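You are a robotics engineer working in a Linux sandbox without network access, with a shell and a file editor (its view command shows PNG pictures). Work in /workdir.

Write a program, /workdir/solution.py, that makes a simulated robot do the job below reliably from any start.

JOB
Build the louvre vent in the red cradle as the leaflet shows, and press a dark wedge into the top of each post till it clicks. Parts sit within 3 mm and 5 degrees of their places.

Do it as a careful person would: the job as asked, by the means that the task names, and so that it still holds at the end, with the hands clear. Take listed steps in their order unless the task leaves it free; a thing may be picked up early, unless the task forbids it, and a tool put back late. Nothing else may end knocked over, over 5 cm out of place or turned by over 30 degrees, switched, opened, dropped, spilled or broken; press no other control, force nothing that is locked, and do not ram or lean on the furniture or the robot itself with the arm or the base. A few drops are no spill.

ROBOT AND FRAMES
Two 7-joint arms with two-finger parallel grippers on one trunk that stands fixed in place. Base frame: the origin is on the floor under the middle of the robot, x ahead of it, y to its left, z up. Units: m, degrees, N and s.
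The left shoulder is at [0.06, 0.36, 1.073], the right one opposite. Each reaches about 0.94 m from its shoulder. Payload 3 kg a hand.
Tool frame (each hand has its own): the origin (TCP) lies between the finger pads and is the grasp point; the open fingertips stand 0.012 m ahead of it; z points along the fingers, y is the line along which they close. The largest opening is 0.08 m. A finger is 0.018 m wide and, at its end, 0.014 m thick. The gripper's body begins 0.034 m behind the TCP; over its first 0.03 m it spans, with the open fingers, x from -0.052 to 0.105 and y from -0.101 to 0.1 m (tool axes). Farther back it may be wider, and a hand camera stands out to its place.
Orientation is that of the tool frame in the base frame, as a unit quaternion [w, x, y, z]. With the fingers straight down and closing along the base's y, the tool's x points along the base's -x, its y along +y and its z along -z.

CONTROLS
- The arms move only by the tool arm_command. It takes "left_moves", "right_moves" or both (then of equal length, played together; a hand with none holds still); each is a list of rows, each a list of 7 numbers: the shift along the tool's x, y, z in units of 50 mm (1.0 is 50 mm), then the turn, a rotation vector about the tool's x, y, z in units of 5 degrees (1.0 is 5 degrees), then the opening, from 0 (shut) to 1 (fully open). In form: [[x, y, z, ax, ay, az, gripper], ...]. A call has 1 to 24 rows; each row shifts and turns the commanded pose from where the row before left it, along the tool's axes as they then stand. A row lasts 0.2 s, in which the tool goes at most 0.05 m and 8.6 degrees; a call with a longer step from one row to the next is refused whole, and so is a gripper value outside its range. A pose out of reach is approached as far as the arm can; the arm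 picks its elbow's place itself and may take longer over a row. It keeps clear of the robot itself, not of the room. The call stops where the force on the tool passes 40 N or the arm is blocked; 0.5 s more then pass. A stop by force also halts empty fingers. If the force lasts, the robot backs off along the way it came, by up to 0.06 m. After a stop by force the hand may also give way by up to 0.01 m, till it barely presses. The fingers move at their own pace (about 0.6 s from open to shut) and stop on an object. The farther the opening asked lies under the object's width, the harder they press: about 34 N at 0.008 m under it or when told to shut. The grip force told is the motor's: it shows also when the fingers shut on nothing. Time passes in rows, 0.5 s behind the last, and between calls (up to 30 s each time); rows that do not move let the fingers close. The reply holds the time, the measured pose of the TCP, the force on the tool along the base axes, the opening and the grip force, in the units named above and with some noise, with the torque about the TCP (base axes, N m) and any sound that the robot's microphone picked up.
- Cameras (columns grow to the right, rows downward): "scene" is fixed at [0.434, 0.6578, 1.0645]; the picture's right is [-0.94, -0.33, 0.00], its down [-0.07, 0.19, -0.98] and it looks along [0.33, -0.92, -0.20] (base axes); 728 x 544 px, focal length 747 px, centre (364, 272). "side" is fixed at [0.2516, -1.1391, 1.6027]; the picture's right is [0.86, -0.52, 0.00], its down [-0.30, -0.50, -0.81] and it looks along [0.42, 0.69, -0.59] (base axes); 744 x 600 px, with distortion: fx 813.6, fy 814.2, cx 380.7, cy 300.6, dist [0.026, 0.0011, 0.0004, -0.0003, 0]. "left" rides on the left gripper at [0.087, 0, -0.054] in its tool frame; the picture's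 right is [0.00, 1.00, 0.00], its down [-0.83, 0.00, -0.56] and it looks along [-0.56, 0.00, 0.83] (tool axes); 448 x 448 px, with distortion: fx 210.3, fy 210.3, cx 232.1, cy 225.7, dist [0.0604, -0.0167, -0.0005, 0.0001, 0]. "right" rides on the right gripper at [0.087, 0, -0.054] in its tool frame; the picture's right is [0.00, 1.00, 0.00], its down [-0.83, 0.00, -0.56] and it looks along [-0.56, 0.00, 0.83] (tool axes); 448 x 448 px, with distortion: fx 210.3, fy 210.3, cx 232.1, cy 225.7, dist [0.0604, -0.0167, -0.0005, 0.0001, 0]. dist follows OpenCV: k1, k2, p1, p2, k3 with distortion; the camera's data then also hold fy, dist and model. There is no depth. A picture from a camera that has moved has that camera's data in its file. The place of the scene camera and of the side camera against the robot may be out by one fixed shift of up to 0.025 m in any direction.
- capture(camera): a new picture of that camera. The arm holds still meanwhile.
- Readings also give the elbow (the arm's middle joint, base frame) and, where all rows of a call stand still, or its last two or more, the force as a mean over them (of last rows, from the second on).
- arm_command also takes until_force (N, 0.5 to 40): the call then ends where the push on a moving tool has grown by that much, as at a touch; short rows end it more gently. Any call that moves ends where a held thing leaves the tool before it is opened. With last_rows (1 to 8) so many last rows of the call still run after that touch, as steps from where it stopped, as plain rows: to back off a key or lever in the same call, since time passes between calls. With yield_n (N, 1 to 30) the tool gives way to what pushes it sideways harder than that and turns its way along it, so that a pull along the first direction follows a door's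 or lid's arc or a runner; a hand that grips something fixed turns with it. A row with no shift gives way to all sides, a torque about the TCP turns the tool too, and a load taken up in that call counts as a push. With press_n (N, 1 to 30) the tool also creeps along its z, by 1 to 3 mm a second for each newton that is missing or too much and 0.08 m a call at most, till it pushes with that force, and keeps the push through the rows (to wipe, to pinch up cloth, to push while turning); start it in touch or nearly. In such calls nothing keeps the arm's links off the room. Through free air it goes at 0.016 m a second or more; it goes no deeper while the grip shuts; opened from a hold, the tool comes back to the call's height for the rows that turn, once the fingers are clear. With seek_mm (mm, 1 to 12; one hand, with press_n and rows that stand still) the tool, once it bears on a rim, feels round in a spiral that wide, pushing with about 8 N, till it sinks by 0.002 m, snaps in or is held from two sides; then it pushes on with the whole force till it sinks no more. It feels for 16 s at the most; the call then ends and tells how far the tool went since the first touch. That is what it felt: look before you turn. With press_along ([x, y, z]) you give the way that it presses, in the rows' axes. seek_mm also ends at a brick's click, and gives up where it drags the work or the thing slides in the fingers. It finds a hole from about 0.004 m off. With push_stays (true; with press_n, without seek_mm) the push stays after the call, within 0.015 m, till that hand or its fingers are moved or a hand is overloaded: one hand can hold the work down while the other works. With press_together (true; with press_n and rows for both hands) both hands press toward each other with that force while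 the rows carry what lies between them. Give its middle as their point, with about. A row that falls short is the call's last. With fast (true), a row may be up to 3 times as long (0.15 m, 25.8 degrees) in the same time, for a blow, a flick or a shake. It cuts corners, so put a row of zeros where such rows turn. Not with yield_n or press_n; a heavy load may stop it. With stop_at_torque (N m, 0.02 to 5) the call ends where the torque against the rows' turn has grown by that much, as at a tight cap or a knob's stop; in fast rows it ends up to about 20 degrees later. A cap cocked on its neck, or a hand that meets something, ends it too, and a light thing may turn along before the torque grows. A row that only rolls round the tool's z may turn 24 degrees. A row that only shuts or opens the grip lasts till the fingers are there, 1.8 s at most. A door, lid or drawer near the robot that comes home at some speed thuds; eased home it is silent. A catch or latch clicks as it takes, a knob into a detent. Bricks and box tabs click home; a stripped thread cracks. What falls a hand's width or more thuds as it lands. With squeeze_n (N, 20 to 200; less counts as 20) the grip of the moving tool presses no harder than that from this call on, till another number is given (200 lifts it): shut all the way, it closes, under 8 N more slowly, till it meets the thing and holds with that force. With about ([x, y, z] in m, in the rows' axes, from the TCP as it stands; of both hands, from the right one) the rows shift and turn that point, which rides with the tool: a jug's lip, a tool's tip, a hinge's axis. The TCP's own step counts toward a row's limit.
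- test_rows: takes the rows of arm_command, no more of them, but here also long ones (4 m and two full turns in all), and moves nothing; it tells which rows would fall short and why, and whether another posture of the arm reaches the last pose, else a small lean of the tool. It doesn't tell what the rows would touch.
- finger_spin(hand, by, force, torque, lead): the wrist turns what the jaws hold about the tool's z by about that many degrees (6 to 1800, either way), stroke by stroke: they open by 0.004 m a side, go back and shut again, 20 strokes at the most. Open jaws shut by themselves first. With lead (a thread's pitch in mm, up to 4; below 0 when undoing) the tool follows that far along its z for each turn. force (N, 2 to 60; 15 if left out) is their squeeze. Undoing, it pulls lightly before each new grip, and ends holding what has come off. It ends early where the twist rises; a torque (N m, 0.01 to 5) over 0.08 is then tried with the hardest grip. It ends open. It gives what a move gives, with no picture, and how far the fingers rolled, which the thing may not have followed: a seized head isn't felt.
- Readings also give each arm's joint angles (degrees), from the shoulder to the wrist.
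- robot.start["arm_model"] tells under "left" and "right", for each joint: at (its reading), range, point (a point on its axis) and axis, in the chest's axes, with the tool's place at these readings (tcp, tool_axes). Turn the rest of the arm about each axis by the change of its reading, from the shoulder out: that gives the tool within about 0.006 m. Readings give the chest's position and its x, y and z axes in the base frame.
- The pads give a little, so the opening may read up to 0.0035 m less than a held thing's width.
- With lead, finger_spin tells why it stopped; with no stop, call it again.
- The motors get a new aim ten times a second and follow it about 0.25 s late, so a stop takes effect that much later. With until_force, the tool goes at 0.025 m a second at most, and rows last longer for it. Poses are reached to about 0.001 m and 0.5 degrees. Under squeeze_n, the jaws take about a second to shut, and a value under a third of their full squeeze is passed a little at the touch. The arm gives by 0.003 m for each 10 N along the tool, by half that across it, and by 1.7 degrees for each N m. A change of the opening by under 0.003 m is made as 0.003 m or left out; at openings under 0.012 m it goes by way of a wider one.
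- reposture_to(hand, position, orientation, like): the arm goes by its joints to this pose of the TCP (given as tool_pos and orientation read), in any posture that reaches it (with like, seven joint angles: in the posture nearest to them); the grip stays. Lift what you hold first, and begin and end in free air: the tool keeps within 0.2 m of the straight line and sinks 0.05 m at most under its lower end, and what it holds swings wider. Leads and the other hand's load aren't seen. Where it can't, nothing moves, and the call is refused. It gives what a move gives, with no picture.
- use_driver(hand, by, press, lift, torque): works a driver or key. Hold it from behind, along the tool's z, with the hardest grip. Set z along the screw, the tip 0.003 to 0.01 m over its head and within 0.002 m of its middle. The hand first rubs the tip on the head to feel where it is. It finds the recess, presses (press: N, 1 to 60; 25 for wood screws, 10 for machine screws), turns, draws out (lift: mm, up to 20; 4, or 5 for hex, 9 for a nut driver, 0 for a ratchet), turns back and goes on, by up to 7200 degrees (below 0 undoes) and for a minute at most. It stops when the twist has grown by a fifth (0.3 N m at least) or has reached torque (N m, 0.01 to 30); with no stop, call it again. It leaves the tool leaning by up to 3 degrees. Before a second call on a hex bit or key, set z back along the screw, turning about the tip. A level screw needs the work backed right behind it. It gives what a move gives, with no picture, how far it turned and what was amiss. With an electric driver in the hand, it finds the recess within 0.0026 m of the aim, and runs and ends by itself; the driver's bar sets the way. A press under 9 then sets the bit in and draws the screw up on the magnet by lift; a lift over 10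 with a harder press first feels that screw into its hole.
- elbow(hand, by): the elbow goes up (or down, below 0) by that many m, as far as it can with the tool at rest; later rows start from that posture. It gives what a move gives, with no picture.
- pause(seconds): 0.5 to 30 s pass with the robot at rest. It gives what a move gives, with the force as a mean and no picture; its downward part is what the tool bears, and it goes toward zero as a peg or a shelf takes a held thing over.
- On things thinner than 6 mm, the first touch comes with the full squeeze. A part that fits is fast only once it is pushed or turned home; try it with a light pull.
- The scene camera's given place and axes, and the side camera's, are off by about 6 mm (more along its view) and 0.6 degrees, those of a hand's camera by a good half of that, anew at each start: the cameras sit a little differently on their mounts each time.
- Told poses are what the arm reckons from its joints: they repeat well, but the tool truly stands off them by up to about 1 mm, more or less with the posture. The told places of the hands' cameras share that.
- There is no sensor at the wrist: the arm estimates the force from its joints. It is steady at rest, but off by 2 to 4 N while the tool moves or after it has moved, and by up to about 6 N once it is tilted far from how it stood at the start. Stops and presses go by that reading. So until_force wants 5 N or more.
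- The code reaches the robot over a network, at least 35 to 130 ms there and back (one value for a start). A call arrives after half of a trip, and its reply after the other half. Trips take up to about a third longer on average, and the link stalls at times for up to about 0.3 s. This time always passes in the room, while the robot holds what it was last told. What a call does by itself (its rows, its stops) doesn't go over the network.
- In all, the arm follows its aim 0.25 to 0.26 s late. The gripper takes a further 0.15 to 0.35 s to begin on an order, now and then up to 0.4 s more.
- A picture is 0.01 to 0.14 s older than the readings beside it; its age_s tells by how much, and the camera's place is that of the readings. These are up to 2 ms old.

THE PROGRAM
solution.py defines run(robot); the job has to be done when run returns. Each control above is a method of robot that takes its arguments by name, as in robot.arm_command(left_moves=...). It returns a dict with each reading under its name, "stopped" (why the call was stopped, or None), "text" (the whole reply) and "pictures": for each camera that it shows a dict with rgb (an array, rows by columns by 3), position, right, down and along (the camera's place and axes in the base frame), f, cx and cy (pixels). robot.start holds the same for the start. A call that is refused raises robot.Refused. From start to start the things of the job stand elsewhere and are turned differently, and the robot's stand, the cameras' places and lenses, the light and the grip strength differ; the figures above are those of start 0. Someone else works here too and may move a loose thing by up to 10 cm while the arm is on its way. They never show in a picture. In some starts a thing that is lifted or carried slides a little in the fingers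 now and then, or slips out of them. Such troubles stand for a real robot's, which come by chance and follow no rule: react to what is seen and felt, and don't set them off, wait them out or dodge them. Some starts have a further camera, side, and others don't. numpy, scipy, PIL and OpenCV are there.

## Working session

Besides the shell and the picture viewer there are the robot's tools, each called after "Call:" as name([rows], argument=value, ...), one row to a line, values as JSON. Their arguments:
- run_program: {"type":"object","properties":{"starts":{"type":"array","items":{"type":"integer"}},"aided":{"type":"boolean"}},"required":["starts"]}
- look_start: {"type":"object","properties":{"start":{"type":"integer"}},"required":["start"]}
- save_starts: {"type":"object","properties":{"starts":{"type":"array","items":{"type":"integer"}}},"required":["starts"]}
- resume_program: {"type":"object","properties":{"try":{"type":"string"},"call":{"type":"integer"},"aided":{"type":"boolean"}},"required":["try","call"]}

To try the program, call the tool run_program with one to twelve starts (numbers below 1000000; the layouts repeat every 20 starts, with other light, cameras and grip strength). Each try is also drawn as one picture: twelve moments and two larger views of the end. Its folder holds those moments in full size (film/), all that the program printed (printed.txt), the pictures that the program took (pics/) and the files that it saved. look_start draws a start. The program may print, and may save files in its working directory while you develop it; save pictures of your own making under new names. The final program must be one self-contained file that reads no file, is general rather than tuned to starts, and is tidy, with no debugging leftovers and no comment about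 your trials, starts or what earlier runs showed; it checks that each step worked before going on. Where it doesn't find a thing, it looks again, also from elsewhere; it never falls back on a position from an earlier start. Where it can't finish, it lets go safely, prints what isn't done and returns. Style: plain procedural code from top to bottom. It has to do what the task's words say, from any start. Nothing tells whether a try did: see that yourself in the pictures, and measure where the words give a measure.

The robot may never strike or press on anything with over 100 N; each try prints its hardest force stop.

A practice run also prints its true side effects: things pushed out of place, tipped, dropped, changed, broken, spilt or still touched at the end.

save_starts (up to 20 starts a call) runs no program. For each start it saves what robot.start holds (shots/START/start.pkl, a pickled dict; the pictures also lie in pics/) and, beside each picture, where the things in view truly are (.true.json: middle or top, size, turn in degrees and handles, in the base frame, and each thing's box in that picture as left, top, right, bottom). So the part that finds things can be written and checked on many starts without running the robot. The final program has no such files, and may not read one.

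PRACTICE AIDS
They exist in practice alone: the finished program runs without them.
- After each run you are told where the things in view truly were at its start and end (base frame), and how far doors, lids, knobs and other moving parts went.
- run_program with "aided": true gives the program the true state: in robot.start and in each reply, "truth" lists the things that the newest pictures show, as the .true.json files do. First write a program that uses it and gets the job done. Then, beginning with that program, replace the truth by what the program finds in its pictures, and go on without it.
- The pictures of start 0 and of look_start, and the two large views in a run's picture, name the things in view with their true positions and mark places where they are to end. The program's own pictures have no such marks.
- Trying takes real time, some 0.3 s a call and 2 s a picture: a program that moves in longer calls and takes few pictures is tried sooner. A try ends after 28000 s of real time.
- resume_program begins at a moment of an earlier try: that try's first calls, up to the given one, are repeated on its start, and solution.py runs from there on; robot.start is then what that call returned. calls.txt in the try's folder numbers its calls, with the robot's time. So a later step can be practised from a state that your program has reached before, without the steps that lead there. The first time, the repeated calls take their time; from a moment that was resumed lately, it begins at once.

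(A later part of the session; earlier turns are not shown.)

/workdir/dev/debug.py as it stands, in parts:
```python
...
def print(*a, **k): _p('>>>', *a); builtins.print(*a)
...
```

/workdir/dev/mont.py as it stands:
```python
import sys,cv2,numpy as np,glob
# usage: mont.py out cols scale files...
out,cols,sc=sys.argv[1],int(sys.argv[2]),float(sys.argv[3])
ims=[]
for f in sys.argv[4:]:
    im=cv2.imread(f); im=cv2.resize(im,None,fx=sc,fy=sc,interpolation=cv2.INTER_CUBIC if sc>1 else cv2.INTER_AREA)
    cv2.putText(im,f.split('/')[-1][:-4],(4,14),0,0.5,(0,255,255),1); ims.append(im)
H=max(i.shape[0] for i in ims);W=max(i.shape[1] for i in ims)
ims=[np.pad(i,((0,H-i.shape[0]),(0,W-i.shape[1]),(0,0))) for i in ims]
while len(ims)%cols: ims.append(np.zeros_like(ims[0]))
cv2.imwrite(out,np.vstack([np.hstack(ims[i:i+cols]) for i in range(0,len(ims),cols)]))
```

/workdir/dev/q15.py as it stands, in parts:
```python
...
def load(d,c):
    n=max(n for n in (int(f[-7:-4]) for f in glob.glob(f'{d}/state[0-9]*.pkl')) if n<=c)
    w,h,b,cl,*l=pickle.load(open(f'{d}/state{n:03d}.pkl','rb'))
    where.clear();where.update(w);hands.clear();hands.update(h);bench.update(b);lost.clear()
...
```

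```bash
cd /workdir/runs/053_start438 && grep -n -m3 -B14 -A3 elbow calls.txt | awk '{printf "%s:%s:%s ",$1,int($2),substr($4,1,3)}' | sed 's/[0-9]*[-:]\([0-9]*:\)/\1/g' | cut -c1-900; echo; python3 - <<'E'
import glob,json,re
L=[l.split() for l in open('calls.txt')]
caps=[l for l in L if l[3]=='capture']
fs=sorted(f for f in glob.glob('pics/*.json') if 'true' not in f and not f.startswith('pics/000'))
print(len(caps),len(fs))
for c,f in zip(caps,fs):
    if 280<float(c[1])<470:
        p=json.load(open(f));print(c[0],c[1],f[5:-5],[round(x,3) for x in p['position']],[round(x,2) for x in p['along']])
E
```

```text
208:409:cap 209:413:arm 210:413:cap 211:417:arm 212:417:cap 213:418:arm 214:419:arm 215:419:cap 216:423:arm 217:423:cap 218:426:arm 219:429:arm 220:431:arm 221:432:arm 222:433:elb 223:434:arm 224:435:elb 225:438:arm 226:441:arm 227:441:cap -:0: 255:518:cap 256:525:arm 257:527:arm 258:527:cap 259:530:arm 260:531:cap 261:537:arm 262:540:arm 263:540:cap 264:545:arm 265:549:arm 266:549:cap 267:551:arm 268:551:cap 269:555:elb 270:556:elb 271:558:arm 272:561:arm 

223 223
144 280.3 172_left [0.743, 0.103, 1.038] [0.51, -0.51, -0.69]
146 283.9 174_left [0.744, 0.104, 0.928] [0.51, -0.52, -0.69]
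148 287.1 177_left [0.744, 0.106, 0.888] [0.5, -0.52, -0.69]
151 289.6 180_left [0.744, 0.106, 0.919] [0.5, -0.52, -0.69]
156 300.9 185_right [0.741, -0.031, 0.934] [0.57, 0.56, -0.6]
162 311.4 192_right [0.811, -0.239, 1.024] [0.05, 0.81, -0.58]
164 315.5 194_right [0.808, -0.239, 0.932] [0.07, 0.81, -0.58]
167 336.4 198_right [0.807, -0.241, 0.895] [0.07, 0.81, -0.58]
171 340.4 202_right [0.807, -0.24, 0.929] [0.06, 0.81, -0.58]
174 348.2 205_left [0.74, 0.198, 0.927] [0.66, -0.67, -0.34]
180 358.8 212_left [0.693, -0.109, 0.996] [0.94, -0.07, -0.34]
182 363.2 214_left [0.693, -0.11, 0.905] [0.94, -0.08, -0.34]
184 366.8 216_left [0.692, -0.109, 0.868] [0.94, -0.08, -0.34]
187 369.1 219_left [0.692, -0.109, 0.902] [0.94, -0.08, -0.34]
189 373.1 222_left [0.725, 0.245, 0.954] [0.07, 0.66, -0.75]
191 375.6 224_left [0.728, 0.24, 0.846] [0.04, 0.75, -0.66]
198 390.6 231_left [0.617, 0.056, 0.96] [0.21, -0.8, 0.56]
200 394.8 234_right [0.531, -0.025, 1.164] [0.86, 0.22, -0.47]
208 409.2 242_right [0.835, -0.32, 1.021] [0.67, 0.57, -0.47]
210 413.7 244_right [0.836, -0.319, 0.932] [0.67, 0.58, -0.47]
212 417.3 247_right [0.835, -0.319, 0.894] [0.66, 0.57, -0.48]
215 419.6 250_right [0.835, -0.319, 0.929] [0.66, 0.57, -0.48]
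217 423.2 252_right [0.731, -0.052, 0.974] [0.01, 0.56, -0.83]
227 441.4 263_left [0.604, 0.037, 1.021] [0.56, 0.0, -0.83]
230 451.2 266_right [0.632, -0.085, 1.023] [0.56, -0.0, -0.83]
233 457.6 269_left [0.611, 0.207, 1.021] [0.51, -0.23, -0.83]
236 466.6 273_right [0.612, -0.129, 1.02] [0.51, 0.24, -0.83]
```

```bash
cd /workdir; ls runs/053_start438 runs/053_start438/film; cat runs/053_start438/printed.txt | tail -20; sed -n 205,235p runs/053_start438/calls.txt | cut -c1-220
```

```text
runs/053_start438:
calls.txt
film
film.png
pics
printed.txt
solution.py

runs/053_start438/film:
00_0s.png
01_55s.png
02_107s.png
03_169s.png
04_240s.png
05_354s.png
06_549s.png
07_763s.png
08_955s.png
09_1122s.png
10_1385s.png
11_1608s.png
the post has slipped out of the fingers
the post is not to be found
the post is not to be found
the post is not to be found
the post is not to be found
the post is not to be found
the post is not to be found
the post is not to be found
the post is not to be found
the post is not to be found
the post is not to be found
Not done, because the post does not come to sit: post on bottom rail, top rail on bottom rail, wedge on top rail
205 402.9 s arm_command
206 406.6 s arm_command
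207 409.1 s arm_command
208 409.2 s capture
209 413.7 s arm_command
210 413.7 s capture
211 417.2 s arm_command
212 417.3 s capture
213 418.6 s arm_command
214 419.5 s arm_command
215 419.6 s capture
216 423.2 s arm_command
217 423.2 s capture
218 426.2 s arm_command
219 429.3 s arm_command
220 431.0 s arm_command
221 432.2 s arm_command
222 433.1 s elbow
223 434.2 s arm_command
224 435.5 s elbow
225 438.6 s arm_command
226 441.4 s arm_command
227 441.4 s capture
228 448.6 s arm_command
229 451.2 s arm_command
230 451.2 s capture
231 454.4 s arm_command
232 457.5 s arm_command
233 457.6 s capture
234 464.1 s arm_command
235 466.6 s arm_command
```

```bash
cd /workdir; cmp solution.py bak/solution_053.py && echo same; wc -l src/*; cat src/6_job.py
```

```text
same
  307 src/1_shapes.py
  351 src/2_vision.py
  267 src/3_plan.py
  167 src/4_move.py
  215 src/5_track.py
  357 src/6_job.py
 1664 total


# ---------------------------------------------------------------- picking up and seating

# Where a wedge is tried: along the pads, where the camera judges its place least well, and across them.
PECKS = sorted(itertools.product((0, 0.0016, -0.0016, 0.0032, -0.0032), (0, 0.0013, -0.0013)),
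               key=lambda place: abs(place[0]) + 1.6 * abs(place[1]))


def lifts_along(robot, hand, rail):
    """Draw the held part a little way out of a rail; whether the rail rises with it."""
    move(robot, hand, [at(z=0.013) @ pose_of(hand)], pace=0.004)
    view = look(robot, hand)
    track(view, 'cradle')
    track_seated(view, rail)
    share, length, _ = edge_support(view, model_of([rail]), np.eye(4))
    return share < DOUBTFUL and length > 100


def pick(robot, name, hand, grip):
    """Take a part with this grip, unless it turns out to lie so differently that a new plan is due."""
    giver = where[name][0] if where[name][0] in hands else None
    height, expected = max(sky(), heights(blocks_of([name]))[1].max() + 0.02), pose_of(name)
    if not giver:
        park(robot, other_than(hand))
    hands[hand]['aperture'] = rate(hand, name, expected, [grip], surroundings(name))[1][0]
    travel(robot, hand, raised(hand, expected @ grip[0], height), height)
    for first in (True, False):
        observe(robot, hand, name, anywhere=first)
        distance, angle = miss(pose_of(name), expected)
        if distance > 0.02 or angle > 15:
            return
        goal = pose_of(name) @ grip[0]
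        hover = raised(hand, goal, heights(blocks_of([name]))[1].max() + 0.015)
        if pose_of(hand)[2, 3] - hover[2, 3] < 0.035:
            break
        move(robot, hand, [at(z=0.03) @ hover, hover])
    if clearance(goal @ bulk_of(hand)[None], surroundings(name))[0] < -0.001:
        setbacks.append((hand, goal))
        return
    up = unit((0, 0, 1) - goal[:3, 1] * goal[2, 1])  # along the pads, so that they pass a tilted part
    move(robot, hand, [frame(0.03 * up) @ goal])
    dip = 0.009 if grip[0][2, 2] > -0.6 and 'rail' not in name else 0
    if creep(robot, hand, [frame(0.022 * up) @ goal, frame(-dip * up) @ goal], 8) and dip:
        move(robot, hand, [at(z=0.0005) @ pose_of(hand)])
    high, opening = (pose_of(hand) - goal)[:3, 3] @ up, hands[hand]['aperture']
    if high < 0.005:
        set_fingers(robot, hand, 0)
    if abs(hands[hand]['opening'] - grip[1]) > 0.003:
        set_fingers(robot, hand, opening)
        move(robot, hand, [frame(0.04 * up) @ pose_of(hand)], pace=0.02)
        setbacks.append((hand, goal))
        if where[name][0] is None:
            lose(name)
        raise Trouble(f'the fingers did not get hold of the {kind(name)}')
    goal, place = frame(high * (dip > 0) * up) @ goal, where[name]
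    where[name] = hand, inv(goal) @ pose_of(name)
    hands[hand]['width'] = grip[1]
    if giver:
        set_fingers(robot, giver, hands[giver]['width'] + 0.02)
        move(robot, giver, retreat(pose_of(giver)))
    elif 'rail' in str(place[0]) and lifts_along(robot, hand, place[0]):
        creep(robot, hand, [at(z=-0.002) @ goal])
        if (pose_of(hand) - goal)[2, 3] > 0.004:
            feel(robot, hand)
        where[name] = place
        set_fingers(robot, hand, opening)
        setbacks.append((hand, goal))
        raise Trouble(f'the {kind(name)} binds in its seat')
    else:
        move(robot, hand, [at(z=0.013) @ goal, at(z=0.03) @ goal], pace=0.02)


def hold_out(robot, name):
    """Hold a part upright from the side, where the other hand can best take it."""
    hand, held = where[name]
    cost, tool = offering(hand, inv(held), obstacles())
    if np.isfinite(cost):
        park(robot, other_than(hand))
        if miss(pose_of(hand), tool)[1] > 20:  # by way of straight down, so that the wrist bends to the right side
            travel(robot, hand, raised(hand, at(*tool[:3, 3], swing_and_yaw(tool)[1]) @ DOWN, sky()))
        travel(robot, hand, tool)
        observe(robot, hand)


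def set_down(robot, name):
    """Lay a held part on the bench where there is room; it has to be looked for afterwards."""
    (hand, held), tool = where[name], DOWN
    if 'rail' in name:  # level along its length; if it is on edge, tilted so that it tips onto its underside
        lean = np.degrees(np.arctan(held[2, 0] / held[0, 0]))
        tool = DOWN @ frame(turn=(-36 * round(held[1, 2]), 0, 0)) @ frame(turn=(0, lean, 0))
    bulk, middle = bulk_of(hand), tool @ inv(pose_of(hand)) @ middle_of(name)
    tool = at(*-middle[:2, 3], -heights(tool @ bulk)[0].min()) @ tool
    spots = [seat_pose(('bench', i), name) for i in range(len(BENCH_SPOTS))] + origins
    tools = np.array([spot @ at(yaw=yaw) @ tool for spot in spots for yaw in (0, 180, 90, 270)])
    room = np.minimum(clearance(tools[:, None] @ bulk, blocks_of(fixed_things())), 0.04)
    goal = tools[np.argmax(room - 0.002 * strain(hand, tools))]
    park(robot, other_than(hand))
    travel(robot, hand, at(z=0.05) @ goal)
    creep(robot, hand, [at(z=-0.01) @ goal])
    lose(name)
    set_fingers(robot, hand, hands[hand]['width'] + 0.02)
    move(robot, hand, [pose_of(hand) @ at(z=-0.03), raised(hand, pose_of(hand) @ at(z=-0.04), sky())], pace=0.025)


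def drag(robot, name, hand, first, last):
    """Press the fingertips on a loose part and draw it along."""
    park(robot, other_than(hand))
    hands[hand]['aperture'] = 0
    travel(robot, hand, raised(hand, first, heights(blocks_of([name]))[1].max() + 0.015))
    creep(robot, hand, [at(z=-0.01) @ first], 6)
    shift, down = at(*(last - first)[:2, 3]), (-first[2, :3]).tolist()
    follow(robot, hand, [shift @ pose_of(hand)], pace=0.006, press_n=7, press_along=down)
    put(name, None, shift @ pose_of(name))
    lose(name)
    move(robot, hand, [at(z=0.03) @ pose_of(hand)], pace=0.015)


def viewpoint(hand, tool):
    """A pose near the tool's goal from which the hand's camera sees both ends of the cradle past a held rail."""
    eye, bulk, around, cradle = hands[hand]['eye'], bulk_of(hand), obstacles(), pose_of('cradle')
    screens = np.concatenate([bulk[:BEFORE_LENS], inv(pose_of(hand)) @ blocks_of(load_of(hand))])
    marks = SHAPES['cradle']['marks']
    ends = moved(cradle, np.concatenate([marks[marks[:, 0] > 0.12], marks[marks[:, 0] < -0.12]]))
    best = -np.inf, tool
    for yaw, x, y, z in itertools.product((0, 90, -90), (-0.04, 0, 0.04, 0.08), (0, -0.14, 0.14), (0, 0.05)):
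        pose = cradle @ at(yaw=yaw) @ inv(cradle) @ tool
        pose = raised(hand, frame((pose @ (x, y, 0, 0))[:3] * (1, 1, 0)) @ pose, sky() + z)
        local = moved(inv(pose @ eye), ends)
        seen = abs(local[:, :2]).max(1) < 0.92 * local[:, 2]
        seen &= ~hidden((pose @ eye)[:3, 3], ends, np.concatenate([pose @ screens, around]))
        shares = [end.mean() for end in np.array_split(seen, 2)]
        worth = min(shares) + sum(shares) / 4 - abs(y) - 2 * z - abs(x) - 0.05 * strain(hand, pose)
        if worth > best[0] and clearance(pose @ bulk[None], around)[0] > 0.012:
            best = worth, pose
    return best[1]


def feel(robot, hand):
    """Feel round for the hole with the part bearing on its rim."""
    down = (-pose_of(hand)[2, :3]).tolist()
    return note(robot.arm_command(**{hand + '_moves': [[0] * 7] * 5}, press_n=10, seek_mm=3, press_along=down))


def peck(robot, hand, goal, depth):
    """Try a wedge at place after place, since feeling round would turn it in the fingers; whether it went in."""
    across = goal[:3, 1]
    for forth, aside in PECKS:
        aim = frame(forth * np.cross(across, (0, 0, 1)) + aside * across) @ goal
        rise = max(0.001, depth + 0.008 - (pose_of(hand) - goal)[2, 3])
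        creep(robot, hand, [at(z=rise) @ pose_of(hand), at(z=depth + 0.008) @ aim, at(z=0.004) @ aim], 6)
        if (pose_of(hand) - goal)[2, 3] < 0.007:
            return True
    return False


def clicked_since(count):
    return any('snap' in sound or 'click' in sound for sound in sounds[count:])


def press_home(robot, hand, since):
    """Press straight down, harder each time, till there is a click."""
    floor = at(z=-0.02) @ pose_of(hand)
    for force in (20, 28, 36):
        if not clicked_since(since):
            follow(robot, hand, [floor], pace=0.002, until_force=force)


def insert(robot, name, seat, twin, final):
    """Set the held part into a seat and keep hold of it. False if so much has changed that a new plan is due."""
    (hand, held), holder, expected = where[name], seat[0], seat_pose(seat, name)
    depth = 0 if holder == 'bench' else SEATS[kind(holder), kind(name)][1]

    def tool(lift):
        return at(z=lift) @ seat_pose(seat, name) @ twin @ inv(where[name][1])

    def changed():
        distance, angle = miss(inv(where[name][1]), inv(held))
        return miss(seat_pose(seat, name), expected)[0] > 0.02 or distance > 0.006 or angle > 6

    park(robot, other_than(hand))
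    travel(robot, hand, viewpoint(hand, tool(0)) if 'rail' in name else raised(hand, tool(0), sky()))
    observe(robot, hand, holder, anywhere=True)
    if changed():
        return False
    if 'rail' in name:
        travel(robot, hand, tool(depth + 0.022))
    elif pose_of(hand)[2, 3] > tool(depth + 0.04)[2, 3]:
        move(robot, hand, [at(z=pose_of(hand)[2, 3] - tool(0)[2, 3] - 0.005) @ tool(0), tool(depth + 0.022)])
    for _ in range(3):
        observe(robot, hand, holder)
        if changed():
            return False
        if kind(name) == 'wedge' and depth:
            since, entered = len(sounds), peck(robot, hand, tool(0), depth)
            if entered and final:
                press_home(robot, hand, since)
            if entered and clicked_since(since):
                clicked.add(name)
            if name in clicked or entered and not final:
                return True
        else:
            creep(robot, hand, [tool(depth + 0.012), tool(-0.003)])
            if (pose_of(hand) - tool(0))[2, 3] > 0.004 and depth:
                feel(robot, hand)
            observe(robot, hand)
            high = (pose_of(name) - seat_pose(seat, name))[2, 3]
            if high < 0.004 and miss(pose_of(name), seat_pose(seat, name) @ twin)[0] < 0.008:
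                return True
        rise = np.clip((tool(depth + 0.022) - pose_of(hand))[2, 3], 0.02, 0.06)
        move(robot, hand, [at(z=rise) @ pose_of(hand)], pace=0.02)
    setbacks.append((hand, tool(0)))
    misfits.append(name)
    if misfits.count(name) % 2 == 0:
        set_down(robot, name)
    raise Trouble(f'the {kind(name)} does not go into its seat')


def release(robot, name, seat, twin, opening):
    hand = where[name][0]
    put(name, None if seat[0] == 'bench' else seat[0], seat_pose(seat, name) @ twin)
    set_fingers(robot, hand, opening)
    move(robot, hand, [at(z=0.035) @ pose_of(hand)], pace=0.025)
    observe(robot, hand, name)


def sits(name, seat):
    """Whether a part, as last seen, is well within its tolerance of the seat; a wedge's depth is told by its click."""
    if where[name][0] != seat[0]:
        return False
    middle = frame(SHAPES[kind(name)]['marks'].mean(0))
    distance, angle = min((miss(middle_of(name), seat_pose(seat, name) @ twin @ middle) for twin in SYMMETRY),
                          key=itemgetter(1))
    if kind(name) == 'wedge':
        return distance < 0.03 and name in clicked
    return distance < 0.0028 and angle < (1.5 if 'rail' in name else 4.5)


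def room_for(name, goal):
    """A racked post that keeps the hands from a loose part, and a spot on the bench where it would not."""
    for post in [other for other in family('rack') if kind(other) == 'post']:
        place = where[post]
        for spot in sorted(free_spots(post), key=lambda spot: -miss(seat_pose(spot, post), middle_of(name))[0]):
            put(post, None, seat_pose(spot, post))
            helps = np.isfinite(best_grip(name, goal)[0]) or where[name][0] is None and best_drag(name)
            where[post] = place
            if helps:
                return post, spot


def advance(robot, name, goal):
    """Do the next thing that brings a part nearer to its goal seat."""
    if where[name][0] in hands:
        cost, seat, twin, opening = best_seat(name, goal)
        if np.isfinite(cost):
            if insert(robot, name, seat, twin, seat == goal):
                release(robot, name, seat, twin, opening)
            return
        if 'rail' in name and abs(where[name][1][1, 2]) > 0.5:
            return set_down(robot, name)
        if inv(where[name][1])[2, 2] > -0.6:
            hold_out(robot, name)
    cost, hand, grip = best_grip(name, goal)
    if np.isinf(cost) and 'rail' in name and where[name][0] is None:  # it may only have been seen from afar
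        track(view_from(robot, *overlook(middle_of(name)[:2, 3])), name, anywhere=True)
        cost, hand, grip = best_grip(name, goal)
    if np.isfinite(cost):
        return pick(robot, name, hand, grip)
    if where[name][0] in hands:
        set_down(robot, name)
    elif where[name][0] is None and (plan := best_drag(name)):
        return drag(robot, name, *plan)
    elif detour := goal[0] != 'bench' and room_for(name, goal):
        for _ in range(5):
            if where[detour[0]][0] is not None:
                advance(robot, *detour)
        return
    if where[name][0] is None:
        lose(name)
    raise Trouble(f'no arm can bring the {kind(name)} to its seat')


# ---------------------------------------------------------------- the job

STEPS = [('cradle', 'bottom rail'), ('bottom rail', 'slat'), ('bottom rail', 'post'),
         ('bottom rail', 'top rail'), ('top rail', 'wedge')]


def unfilled(holder, part):
    """The holder's seats for this kind of part that are not yet filled, and the parts that are left for them."""
    seats = [(holder, i) for i in range(len(SEATS[holder, part][0]))]
    parts = [name for name in where if kind(name) == part]
    return ([seat for seat in seats if not any(sits(name, seat) for name in parts)],
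            [name for name in parts if not any(sits(name, seat) for seat in seats)])


def next_task(goals, parts):
    """The part and the seat to work on: the seat that is hardest to reach, and a loose part before a racked one."""
    return max(min((best_grip(name, goal)[0] - 30 * (where[name][0] is None), name, goal) for name in parts)
               for goal in goals)[1:]


def fill(robot, holder, part):
    """Fill all the holder's seats for this kind of part, hop by hop, and see that each part sits."""
    task, troubles, shaken = None, 0, False
    for _ in range(80):
        try:
            if shaken:
                shaken = False
                back_off(robot)
            for name in load_of('left') + load_of('right'):
                if name != task[0]:
                    set_down(robot, name)
            for thing in sorted(lost, key=lambda thing: thing not in FIXTURES):
                find(robot, thing, near=(pose_of(thing), 0.4, 85 if thing in FIXTURES else 180))
            goals, parts = unfilled(holder, part)
            if not goals:
                return
            if task is None or task[0] in clicked or task[1] not in goals:
                task = next_task(goals, parts)
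            elif part == 'post' and where[task[0]][0] in hands:  # rather into the other mortise than a long way round
                name, chosen = task
                task = name, min([chosen, *goals], key=lambda goal: best_seat(name, goal)[0] + 25 * (goal != chosen))
            advance(robot, *task)
        except (Trouble, robot.Refused) as trouble:
            print(trouble)
            troubles, shaken = troubles + 1, True
            if not any(load_of(hand) for hand in hands):
                task = None
            if troubles > 10:
                break
    raise Trouble(f'the {part} does not come to sit')


def run(robot):
    start = robot.start
    for hand in ('left', 'right'):
        chest = np.array(start['chest position']) + np.array(start['arm_model'][hand]['point'][1]) @ start['chest axes']
        hands[hand] = {'shoulder': chest, 'aperture': 0.08, 'mount': np.eye(4), 'green': np.zeros(3),
                       'home': list(start[hand + '_joint angles'])}
    note(start)
    steps = list(STEPS)
    try:
        survey(robot)
        while steps:
            fill(robot, *steps[0])
            del steps[0]
        print('The vent is built.')
    except (Trouble, robot.Refused) as trouble:
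        print(f'Not done, because {trouble}:', ', '.join(f'{part} on {holder}' for holder, part in steps))
    for hand in sorted(hands, key=load_of, reverse=True):
        try:
            for name in load_of(hand):
                set_down(robot, name)
            park(robot, hand)
        except (Trouble, robot.Refused) as trouble:
            print(trouble)
```

```bash
cd /workdir; ls runs/053_start438/pics | sed -n 1,2000p | grep png | awk -F_ '$1>=240 && $1<=275' | tr '\n' ' '; cat src/4_move.py
```

```text
242_right.png 244_right.png 247_right.png 250_right.png 252_right.png 263_left.png 266_right.png 269_left.png 273_right.png 275_right.png 

# ---------------------------------------------------------------- moving and looking

def note(reply):
    """Take over the readings of a reply."""
    for hand, state in hands.items():
        w, x, y, z = reply[hand + '_orientation']
        pose = frame(reply[hand + '_tool_pos'])
        pose[:3, :3] = Rotation.from_quat([x, y, z, w]).as_matrix()
        where[hand] = None, pose
        state['opening'], state['force'] = reply[hand + '_opening'], np.array(reply[hand + '_wrist_force'])
        state['joints'] = reply[hand + '_joint angles']
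    if reply.get('heard'):
        sounds.append(str(reply['heard']))
    for hand, state in hands.items():
        for name in load_of(hand):
            if state['opening'] < max(state['width'] - 0.005, state['width'] / 2):
                lose(name)
                raise Trouble(f'the {kind(name)} has slipped out of the fingers')
    return reply


def lose(name):
    """Note that a thing is not where it was thought to be; it is likely to lie below there."""
    lost.add(name)
    if kind(name) not in (*FIXTURES, 'slat'):
        end_for_end[name] = 0
    if where[name][0] is not None:
        where[name] = None, at(*middle_of(name)[:2, 3], bench['top'])


def other_than(hand):
    return 'left' if hand == 'right' else 'right'


def load_of(hand):
    return family(hand)[1:]


def follow(robot, hand, poses, pace=0.049, **options):
    """Move the tool through the poses; the reply of the last call."""
    rows, last = [], pose_of(hand)
    for pose in poses:
        shift, turn = (inv(last) @ pose)[:3, 3], turn_of(inv(last) @ pose)
        count = int(max(norm(shift) / pace, norm(turn) / 8.5)) + 1
        for i in range(count):
            step = shift @ frame(turn=turn * i / count)[:3, :3]
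            rows.append(np.r_[step / count / 0.05, turn / count / 5, hands[hand]['aperture'] / 0.08].tolist())
        last = pose
    for first in range(0, len(rows), 24):
        reply = note(robot.arm_command(**{hand + '_moves': rows[first:first + 24]}, **options))
        if reply['stopped']:
            break
    return reply


def miss(pose, goal):
    """The distance and the angle between two poses."""
    return norm(pose[:3, 3] - goal[:3, 3]), norm(turn_of(inv(pose) @ goal))


def move(robot, hand, poses, **options):
    """Move through free air to the last of the poses, and check the arrival."""
    for _ in range(2):
        stopped = follow(robot, hand, poses, **options)['stopped']
        if stopped:
            setbacks.append((hand, poses[-1]))
            lost.update({'cradle', 'rack'} & set(where))
            raise Trouble(f'the {hand} hand was stopped: {stopped}')
        distance, angle = miss(pose_of(hand), poses[-1])
        if distance < 0.005 and angle < 2:
            return
        poses = poses[-1:]
    setbacks.append((hand, poses[-1]))
    raise Trouble(f'the {hand} arm fell short')


def creep(robot, hand, poses, force=7):
    """Move slowly through the poses until something is touched; whether it was."""
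    for rest in (poses, poses[-1:], poses[-1:]):
        if follow(robot, hand, rest, pace=0.004, until_force=force)['stopped']:
            return True
        if miss(pose_of(hand), poses[-1])[0] < 0.004:
            break
    return False


def set_fingers(robot, hand, aperture):
    hands[hand]['aperture'] = min(aperture, 0.08)
    return note(robot.arm_command(**{hand + '_moves': [[0, 0, 0, 0, 0, 0, hands[hand]['aperture'] / 0.08]]}))


def bulk_of(hand):
    """The blocks of a hand and its load, in the tool frame."""
    return inv(pose_of(hand)) @ np.concatenate([hand_blocks(hand), blocks_of(load_of(hand))])


def raised(hand, pose, height):
    """The pose lifted until the hand and its load are above the height."""
    return at(z=max(0, height - heights(pose @ bulk_of(hand))[0].min())) @ pose


def swing_and_yaw(pose):
    swing = aimed((0, 0, 0), -pose[:3, 2])
    level = inv(swing) @ pose @ DOWN
    return turn_of(swing), np.degrees(np.arctan2(level[1, 0], level[0, 0]))


def travel(robot, hand, goal, height=0.0):
    """Go up, over everything and down to the goal, turning the way that the last joint allows."""
    start, height = pose_of(hand), max(height, sky())
    (swing, yaw), (last_swing, last_yaw) = swing_and_yaw(start), swing_and_yaw(goal)
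    first, last = raised(hand, start, height), raised(hand, goal, height)
    routes = []
    for turn in (last_yaw - yaw + 180) % 360 - 180 + np.array([0, 360, -360]):
        count = int(max(miss(first, last)[0] / 0.046, np.hypot(turn, norm(last_swing - swing)) / 8)) + 2
        share = np.linspace(0, 1, count)[:, None]
        way = frame(first[:3, 3] + share * (last - first)[:3, 3], swing + share * (last_swing - swing))
        way = way @ frame(turn=(yaw + share * turn) * (0, 0, 1)) @ DOWN
        routes.append((abs(np.diff(posture(hand, way)[2])).max() > 120, count, way))
    way = [raised(hand, pose, height) for pose in min(routes, key=itemgetter(0, 1))[2]]
    leaflet, bulk = blocks_of(name for name in where if name == 'leaflet'), bulk_of(hand)
    for pose in way[1:-1]:
        while posture(hand, pose)[0] > FULL_STRETCH or clearance(pose @ bulk[None], leaflet)[0] < 0.02:
            pose[:2, 3] += 0.005 * unit(hands[hand]['shoulder'][:2] - pose[:2, 3])
    ends = [pose for pose, end in ((way[0], start),) if miss(pose, end)[0] > 0.002]
    move(robot, hand, ends + way[1:] + [goal] * int(miss(way[-1], goal)[0] > 0.002))


def park(robot, hand):
    """Take a hand out of the other's way, and unwind its shoulder if that has turned far."""
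    state = hands[hand]
    rest = at(0.47, state['shoulder'][1] * 1.25, 1.08) @ DOWN
    if miss(pose_of(hand), rest)[0] > 0.03:
        travel(robot, hand, rest)
    if max(abs(state['joints'][0]), abs(state['joints'][2])) > 45:
        unwind(robot, hand, rest)


def unwind(robot, hand, pose):
    """Go to a pose in free air by the joints, in a posture like that at the start."""
    x, y, z, w = Rotation.from_matrix(pose[:3, :3]).as_quat()
    try:
        note(robot.reposture_to(hand=hand, position=pose[:3, 3].tolist(), orientation=[w, x, y, z],
                                like=hands[hand]['home']))
    except robot.Refused:
        note(robot.elbow(hand=hand, by=0.2))


def back_off(robot):
    """Lift both hands clear of everything; an arm whose shoulder or wrist has turned over is unwound at the side."""
    for hand, state in hands.items():
        overturned = abs(state['joints'][0]) > 100 or state['joints'][1] < -45 or abs(state['joints'][4]) > 158
        clear = raised(hand, pose_of(hand), sky())
        if miss(pose_of(hand), clear)[0] > 0.002:
            follow(robot, hand, [clear], pace=0.02)
        if overturned:
            aside = at(0.47, state['shoulder'][1] * 1.25, 1.1) @ DOWN
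            follow(robot, hand, [raised(hand, at(*aside[:2, 3] - clear[:2, 3]) @ clear, sky() + 0.06)])
            unwind(robot, hand, aside)
        else:
            note(robot.elbow(hand=hand, by=0.2))


def look(robot, hand):
    return develop(robot.capture(camera=hand)['pictures'][hand], hand)
```

View /workdir/runs/053_start438/film.png

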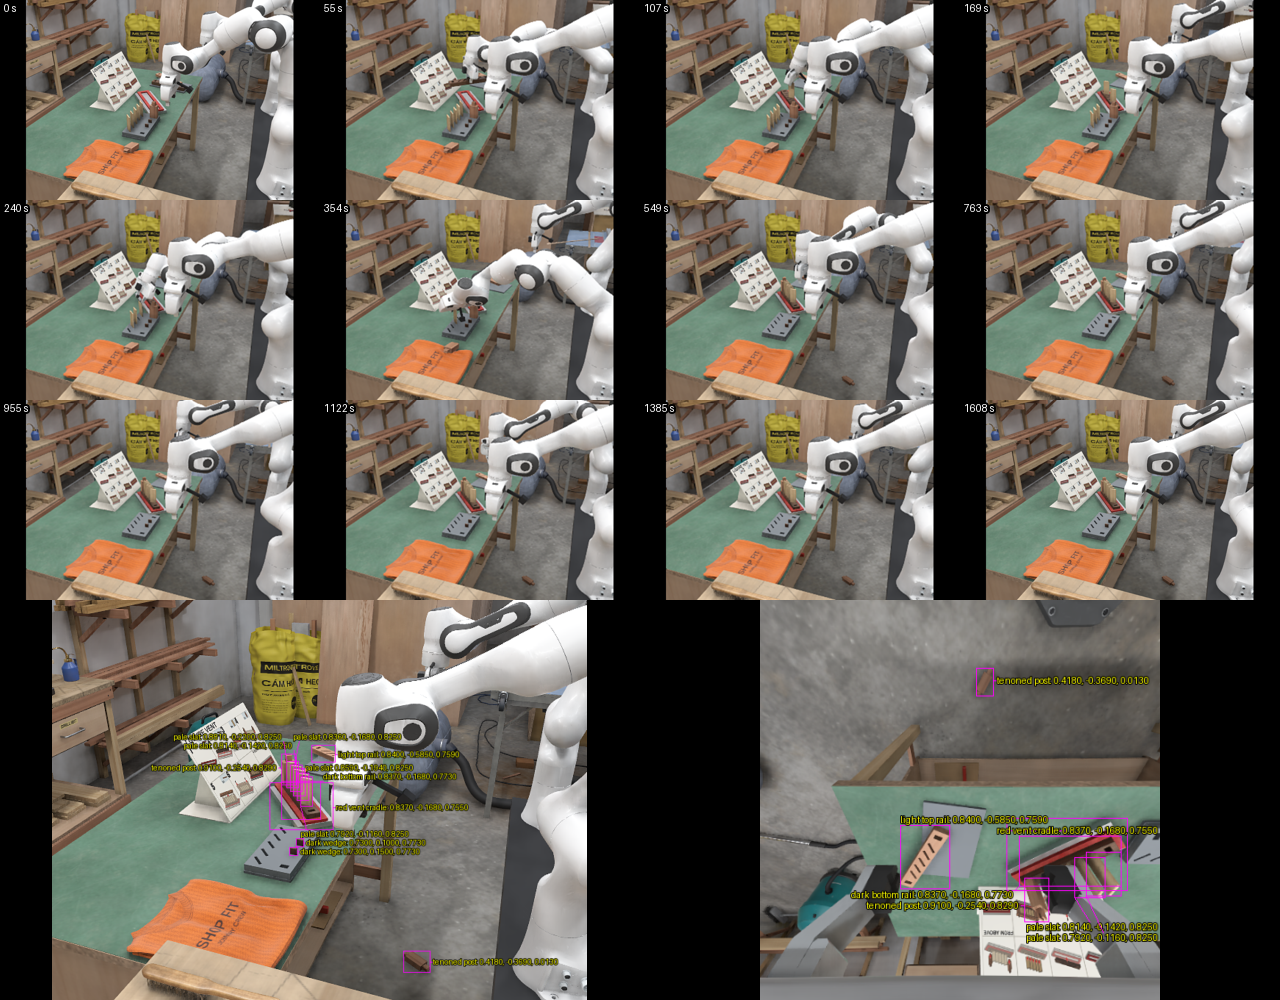

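```bash
cd /workdir; python3 dev/mont.py /tmp/m.png 3 1 runs/053_start438/pics/{250_right,252_right,263_left,266_right,269_left,273_right}.png; cat > solution.py <<'EOF'
def run(robot):
    print(robot.start['text'])
    for camera in ('right', 'scene'):
        robot.capture(camera=camera)
    for _ in range(2):
        print(robot.pause(seconds=0.5)['text'])
        robot.capture(camera='right')
EOF
```

```text
(no output)
```

View /tmp/m.png

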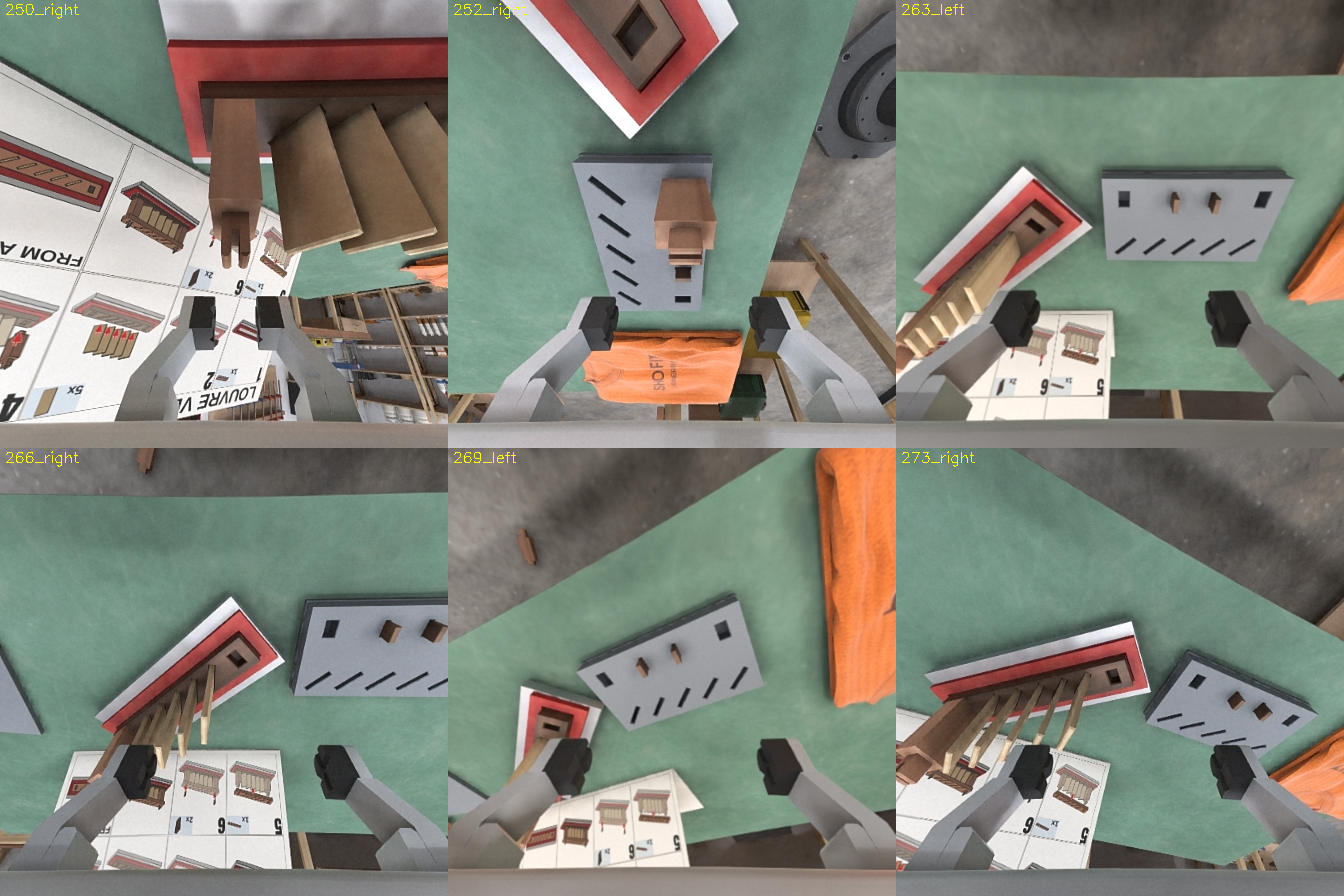

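Call:
resume_program(try="053_start438", call=221)

```text
start 438: the program ran to its end; ended at 435 s after 6 calls; force stops 0; side effects: lv post1 is still touched; picture: runs/054_start438/film.png
truly, at the start (base frame, m): red vent cradle middle [0.837, -0.168, 0.755], turned -49.0 degrees; dark bottom rail middle [0.8, -0.462, 0.762], turned -9.0 degrees; light top rail middle [0.84, -0.585, 0.759], turned 151.0 degrees; pale slat middle [0.81, 0.213, 0.804], turned -45.0 degrees; pale slat middle [0.81, 0.169, 0.804], turned -45.0 degrees; pale slat middle [0.81, 0.125, 0.804], turned -45.0 degrees; pale slat middle [0.81, 0.081, 0.804], turned -45.0 degrees; pale slat middle [0.81, 0.037, 0.804], turned -45.0 degrees; tenoned post middle [0.734, 0.349, 0.764], turned -89.0 degrees; tenoned post middle [0.73, 0.035, 0.812], turned -90.0 degrees; dark wedge middle [0.73, 0.15, 0.773], turned -90.0 degrees; dark wedge middle [0.73, 0.1, 0.773], turned -90.0 degrees; slat rack middle [0.77, 0.125, 0.754], turned -90.0 degrees; orange work shirt middle [0.773, 0.48, 0.75], its own corners (two of the hem, then the upper outer ends) [[0.931, 0.525, 0.749], [0.931, 0.433, 0.75], [0.828, 0.38, 0.75], [0.828, 0.58, 0.75]], the middle of its top edge [0.956, 0.48, 0.742], 29% lying open
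truly, at the end (base frame, m): red vent cradle middle [0.837, -0.168, 0.755], turned -49.0 degrees; dark bottom rail middle [0.837, -0.168, 0.773], turned -49.0 degrees; light top rail middle [0.84, -0.585, 0.759], turned 151.0 degrees; pale slat middle [0.859, -0.194, 0.825], turned -4.0 degrees; pale slat middle [0.814, -0.142, 0.825], turned -4.0 degrees; pale slat middle [0.792, -0.116, 0.825], turned -4.0 degrees; pale slat middle [0.836, -0.168, 0.825], turned -4.0 degrees; pale slat middle [0.881, -0.22, 0.825], turned -4.0 degrees; tenoned post middle [0.91, -0.254, 0.829], turned 131.0 degrees; tenoned post middle [0.73, 0.035, 0.813], turned -90.0 degrees; dark wedge middle [0.73, 0.15, 0.773], turned -90.0 degrees; dark wedge middle [0.73, 0.1, 0.773], turned -90.0 degrees; slat rack middle [0.77, 0.125, 0.754], turned -90.0 degrees; louvre vent leaflet middle [1.1, -0.2, 0.873], turned -90.0 degrees
692, 0.4499, 1.0798]
left_orientation: [-0.001, -0.002, 1.0, -0.001]
left_wrist_force: [1.4, 0.5, 0.7]
left_wrist_torque: [0.07, -0.09, 0.0]
left_opening: 0.064
left_gripper_force: 0.0
left_joint angles: [-16.6, -22.8, 3.9, 141.0, 1.8, 61.9, -13.6]
left_elbow: [0.0171, 0.3409, 1.3961]
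right_tool_pos: [0.7299, 0.0371, 0.8754]
right_orientation: [0.004, -0.706, 0.708, 0.002]
right_wrist_force: [-1.6, 0.1, -2.2]
right_wrist_torque: [0.11, -0.32, -0.01]
right_opening: 0.0335
right_gripper_force: 0.1
right_joint angles: [9.6, 63.2, 38.6, 58.5, -36.4, 68.5, -45.6]
right_elbow: [0.3581, -0.2579, 1.158]
right joints allow a turn about the tool's z of: [180.0, -170.0]
chest position: [0.0001, -0.0001, 1.0728]
chest axes: [[1.0, 0.0, 0.0], [0.0, 1.0, 0.0], [0.0, 0.0, 1.0]]
stopped in row 2 (right hand): the held thing left the tool; the commanded pose is now the measured one
t: 433.4
left_tool_pos: [0.4691, 0.4499, 1.0799]
left_orientation: [-0.001, -0.002, 1.0, -0.001]
left_wrist_force: [1.3, 0.5, 0.8]
left_mean force: [1.38, 0.41, 0.75]
left_wrist_torque: [0.07, -0.09, 0.01]
left_opening: 0.064
left_gripper_force: 0.0
left_joint angles: [-16.6, -22.8, 3.9, 141.0, 1.8, 61.9, -13.6]
left_elbow: [0.0171, 0.3409, 1.3961]
right_tool_pos: [0.7297, 0.0371, 0.8764]
right_orientation: [0.004, -0.706, 0.708, 0.001]
right_wrist_force: [-2.9, 0.2, 0.0]
right_mean force: [-2.99, 0.29, -0.22]
right_wrist_torque: [0.1, -0.46, -0.03]
right_opening: 0.0215
right_gripper_force: 42.5
right_joint angles: [9.6, 63.1, 38.5, 58.5, -36.3, 68.6, -45.6]
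right_elbow: [0.358, -0.2572, 1.158]
chest position: [0.0001, -0.0001, 1.0728]
chest axes: [[1.0, 0.0, 0.0], [0.0, 1.0, 0.0], [0.0, 0.0, 1.0]]
t: 434.5
left_tool_pos: [0.4691, 0.4499, 1.0799]
left_orientation: [-0.001, -0.002, 1.0, -0.001]
left_wrist_force: [1.5, 0.5, 0.7]
left_mean force: [1.38, 0.43, 0.74]
left_wrist_torque: [0.08, -0.08, 0.0]
left_opening: 0.064
left_gripper_force: 0.1
left_joint angles: [-16.6, -22.8, 3.9, 141.0, 1.8, 61.9, -13.6]
left_elbow: [0.0171, 0.3409, 1.3961]
right_tool_pos: [0.7297, 0.0371, 0.8764]
right_orientation: [0.004, -0.706, 0.708, 0.001]
right_wrist_force: [-2.8, 0.2, 0.2]
right_mean force: [-2.8, 0.23, 0.14]
right_wrist_torque: [0.11, -0.46, -0.03]
right_opening: 0.0215
right_gripper_force: 42.8
right_joint angles: [9.6, 63.1, 38.5, 58.5, -36.3, 68.6, -45.6]
right_elbow: [0.3579, -0.2579, 1.1582]
chest position: [0.0001, -0.0001, 1.0728]
chest axes: [[1.0, 0.0, 0.0], [0.0, 1.0, 0.0], [0.0, 0.0, 1.0]]
```

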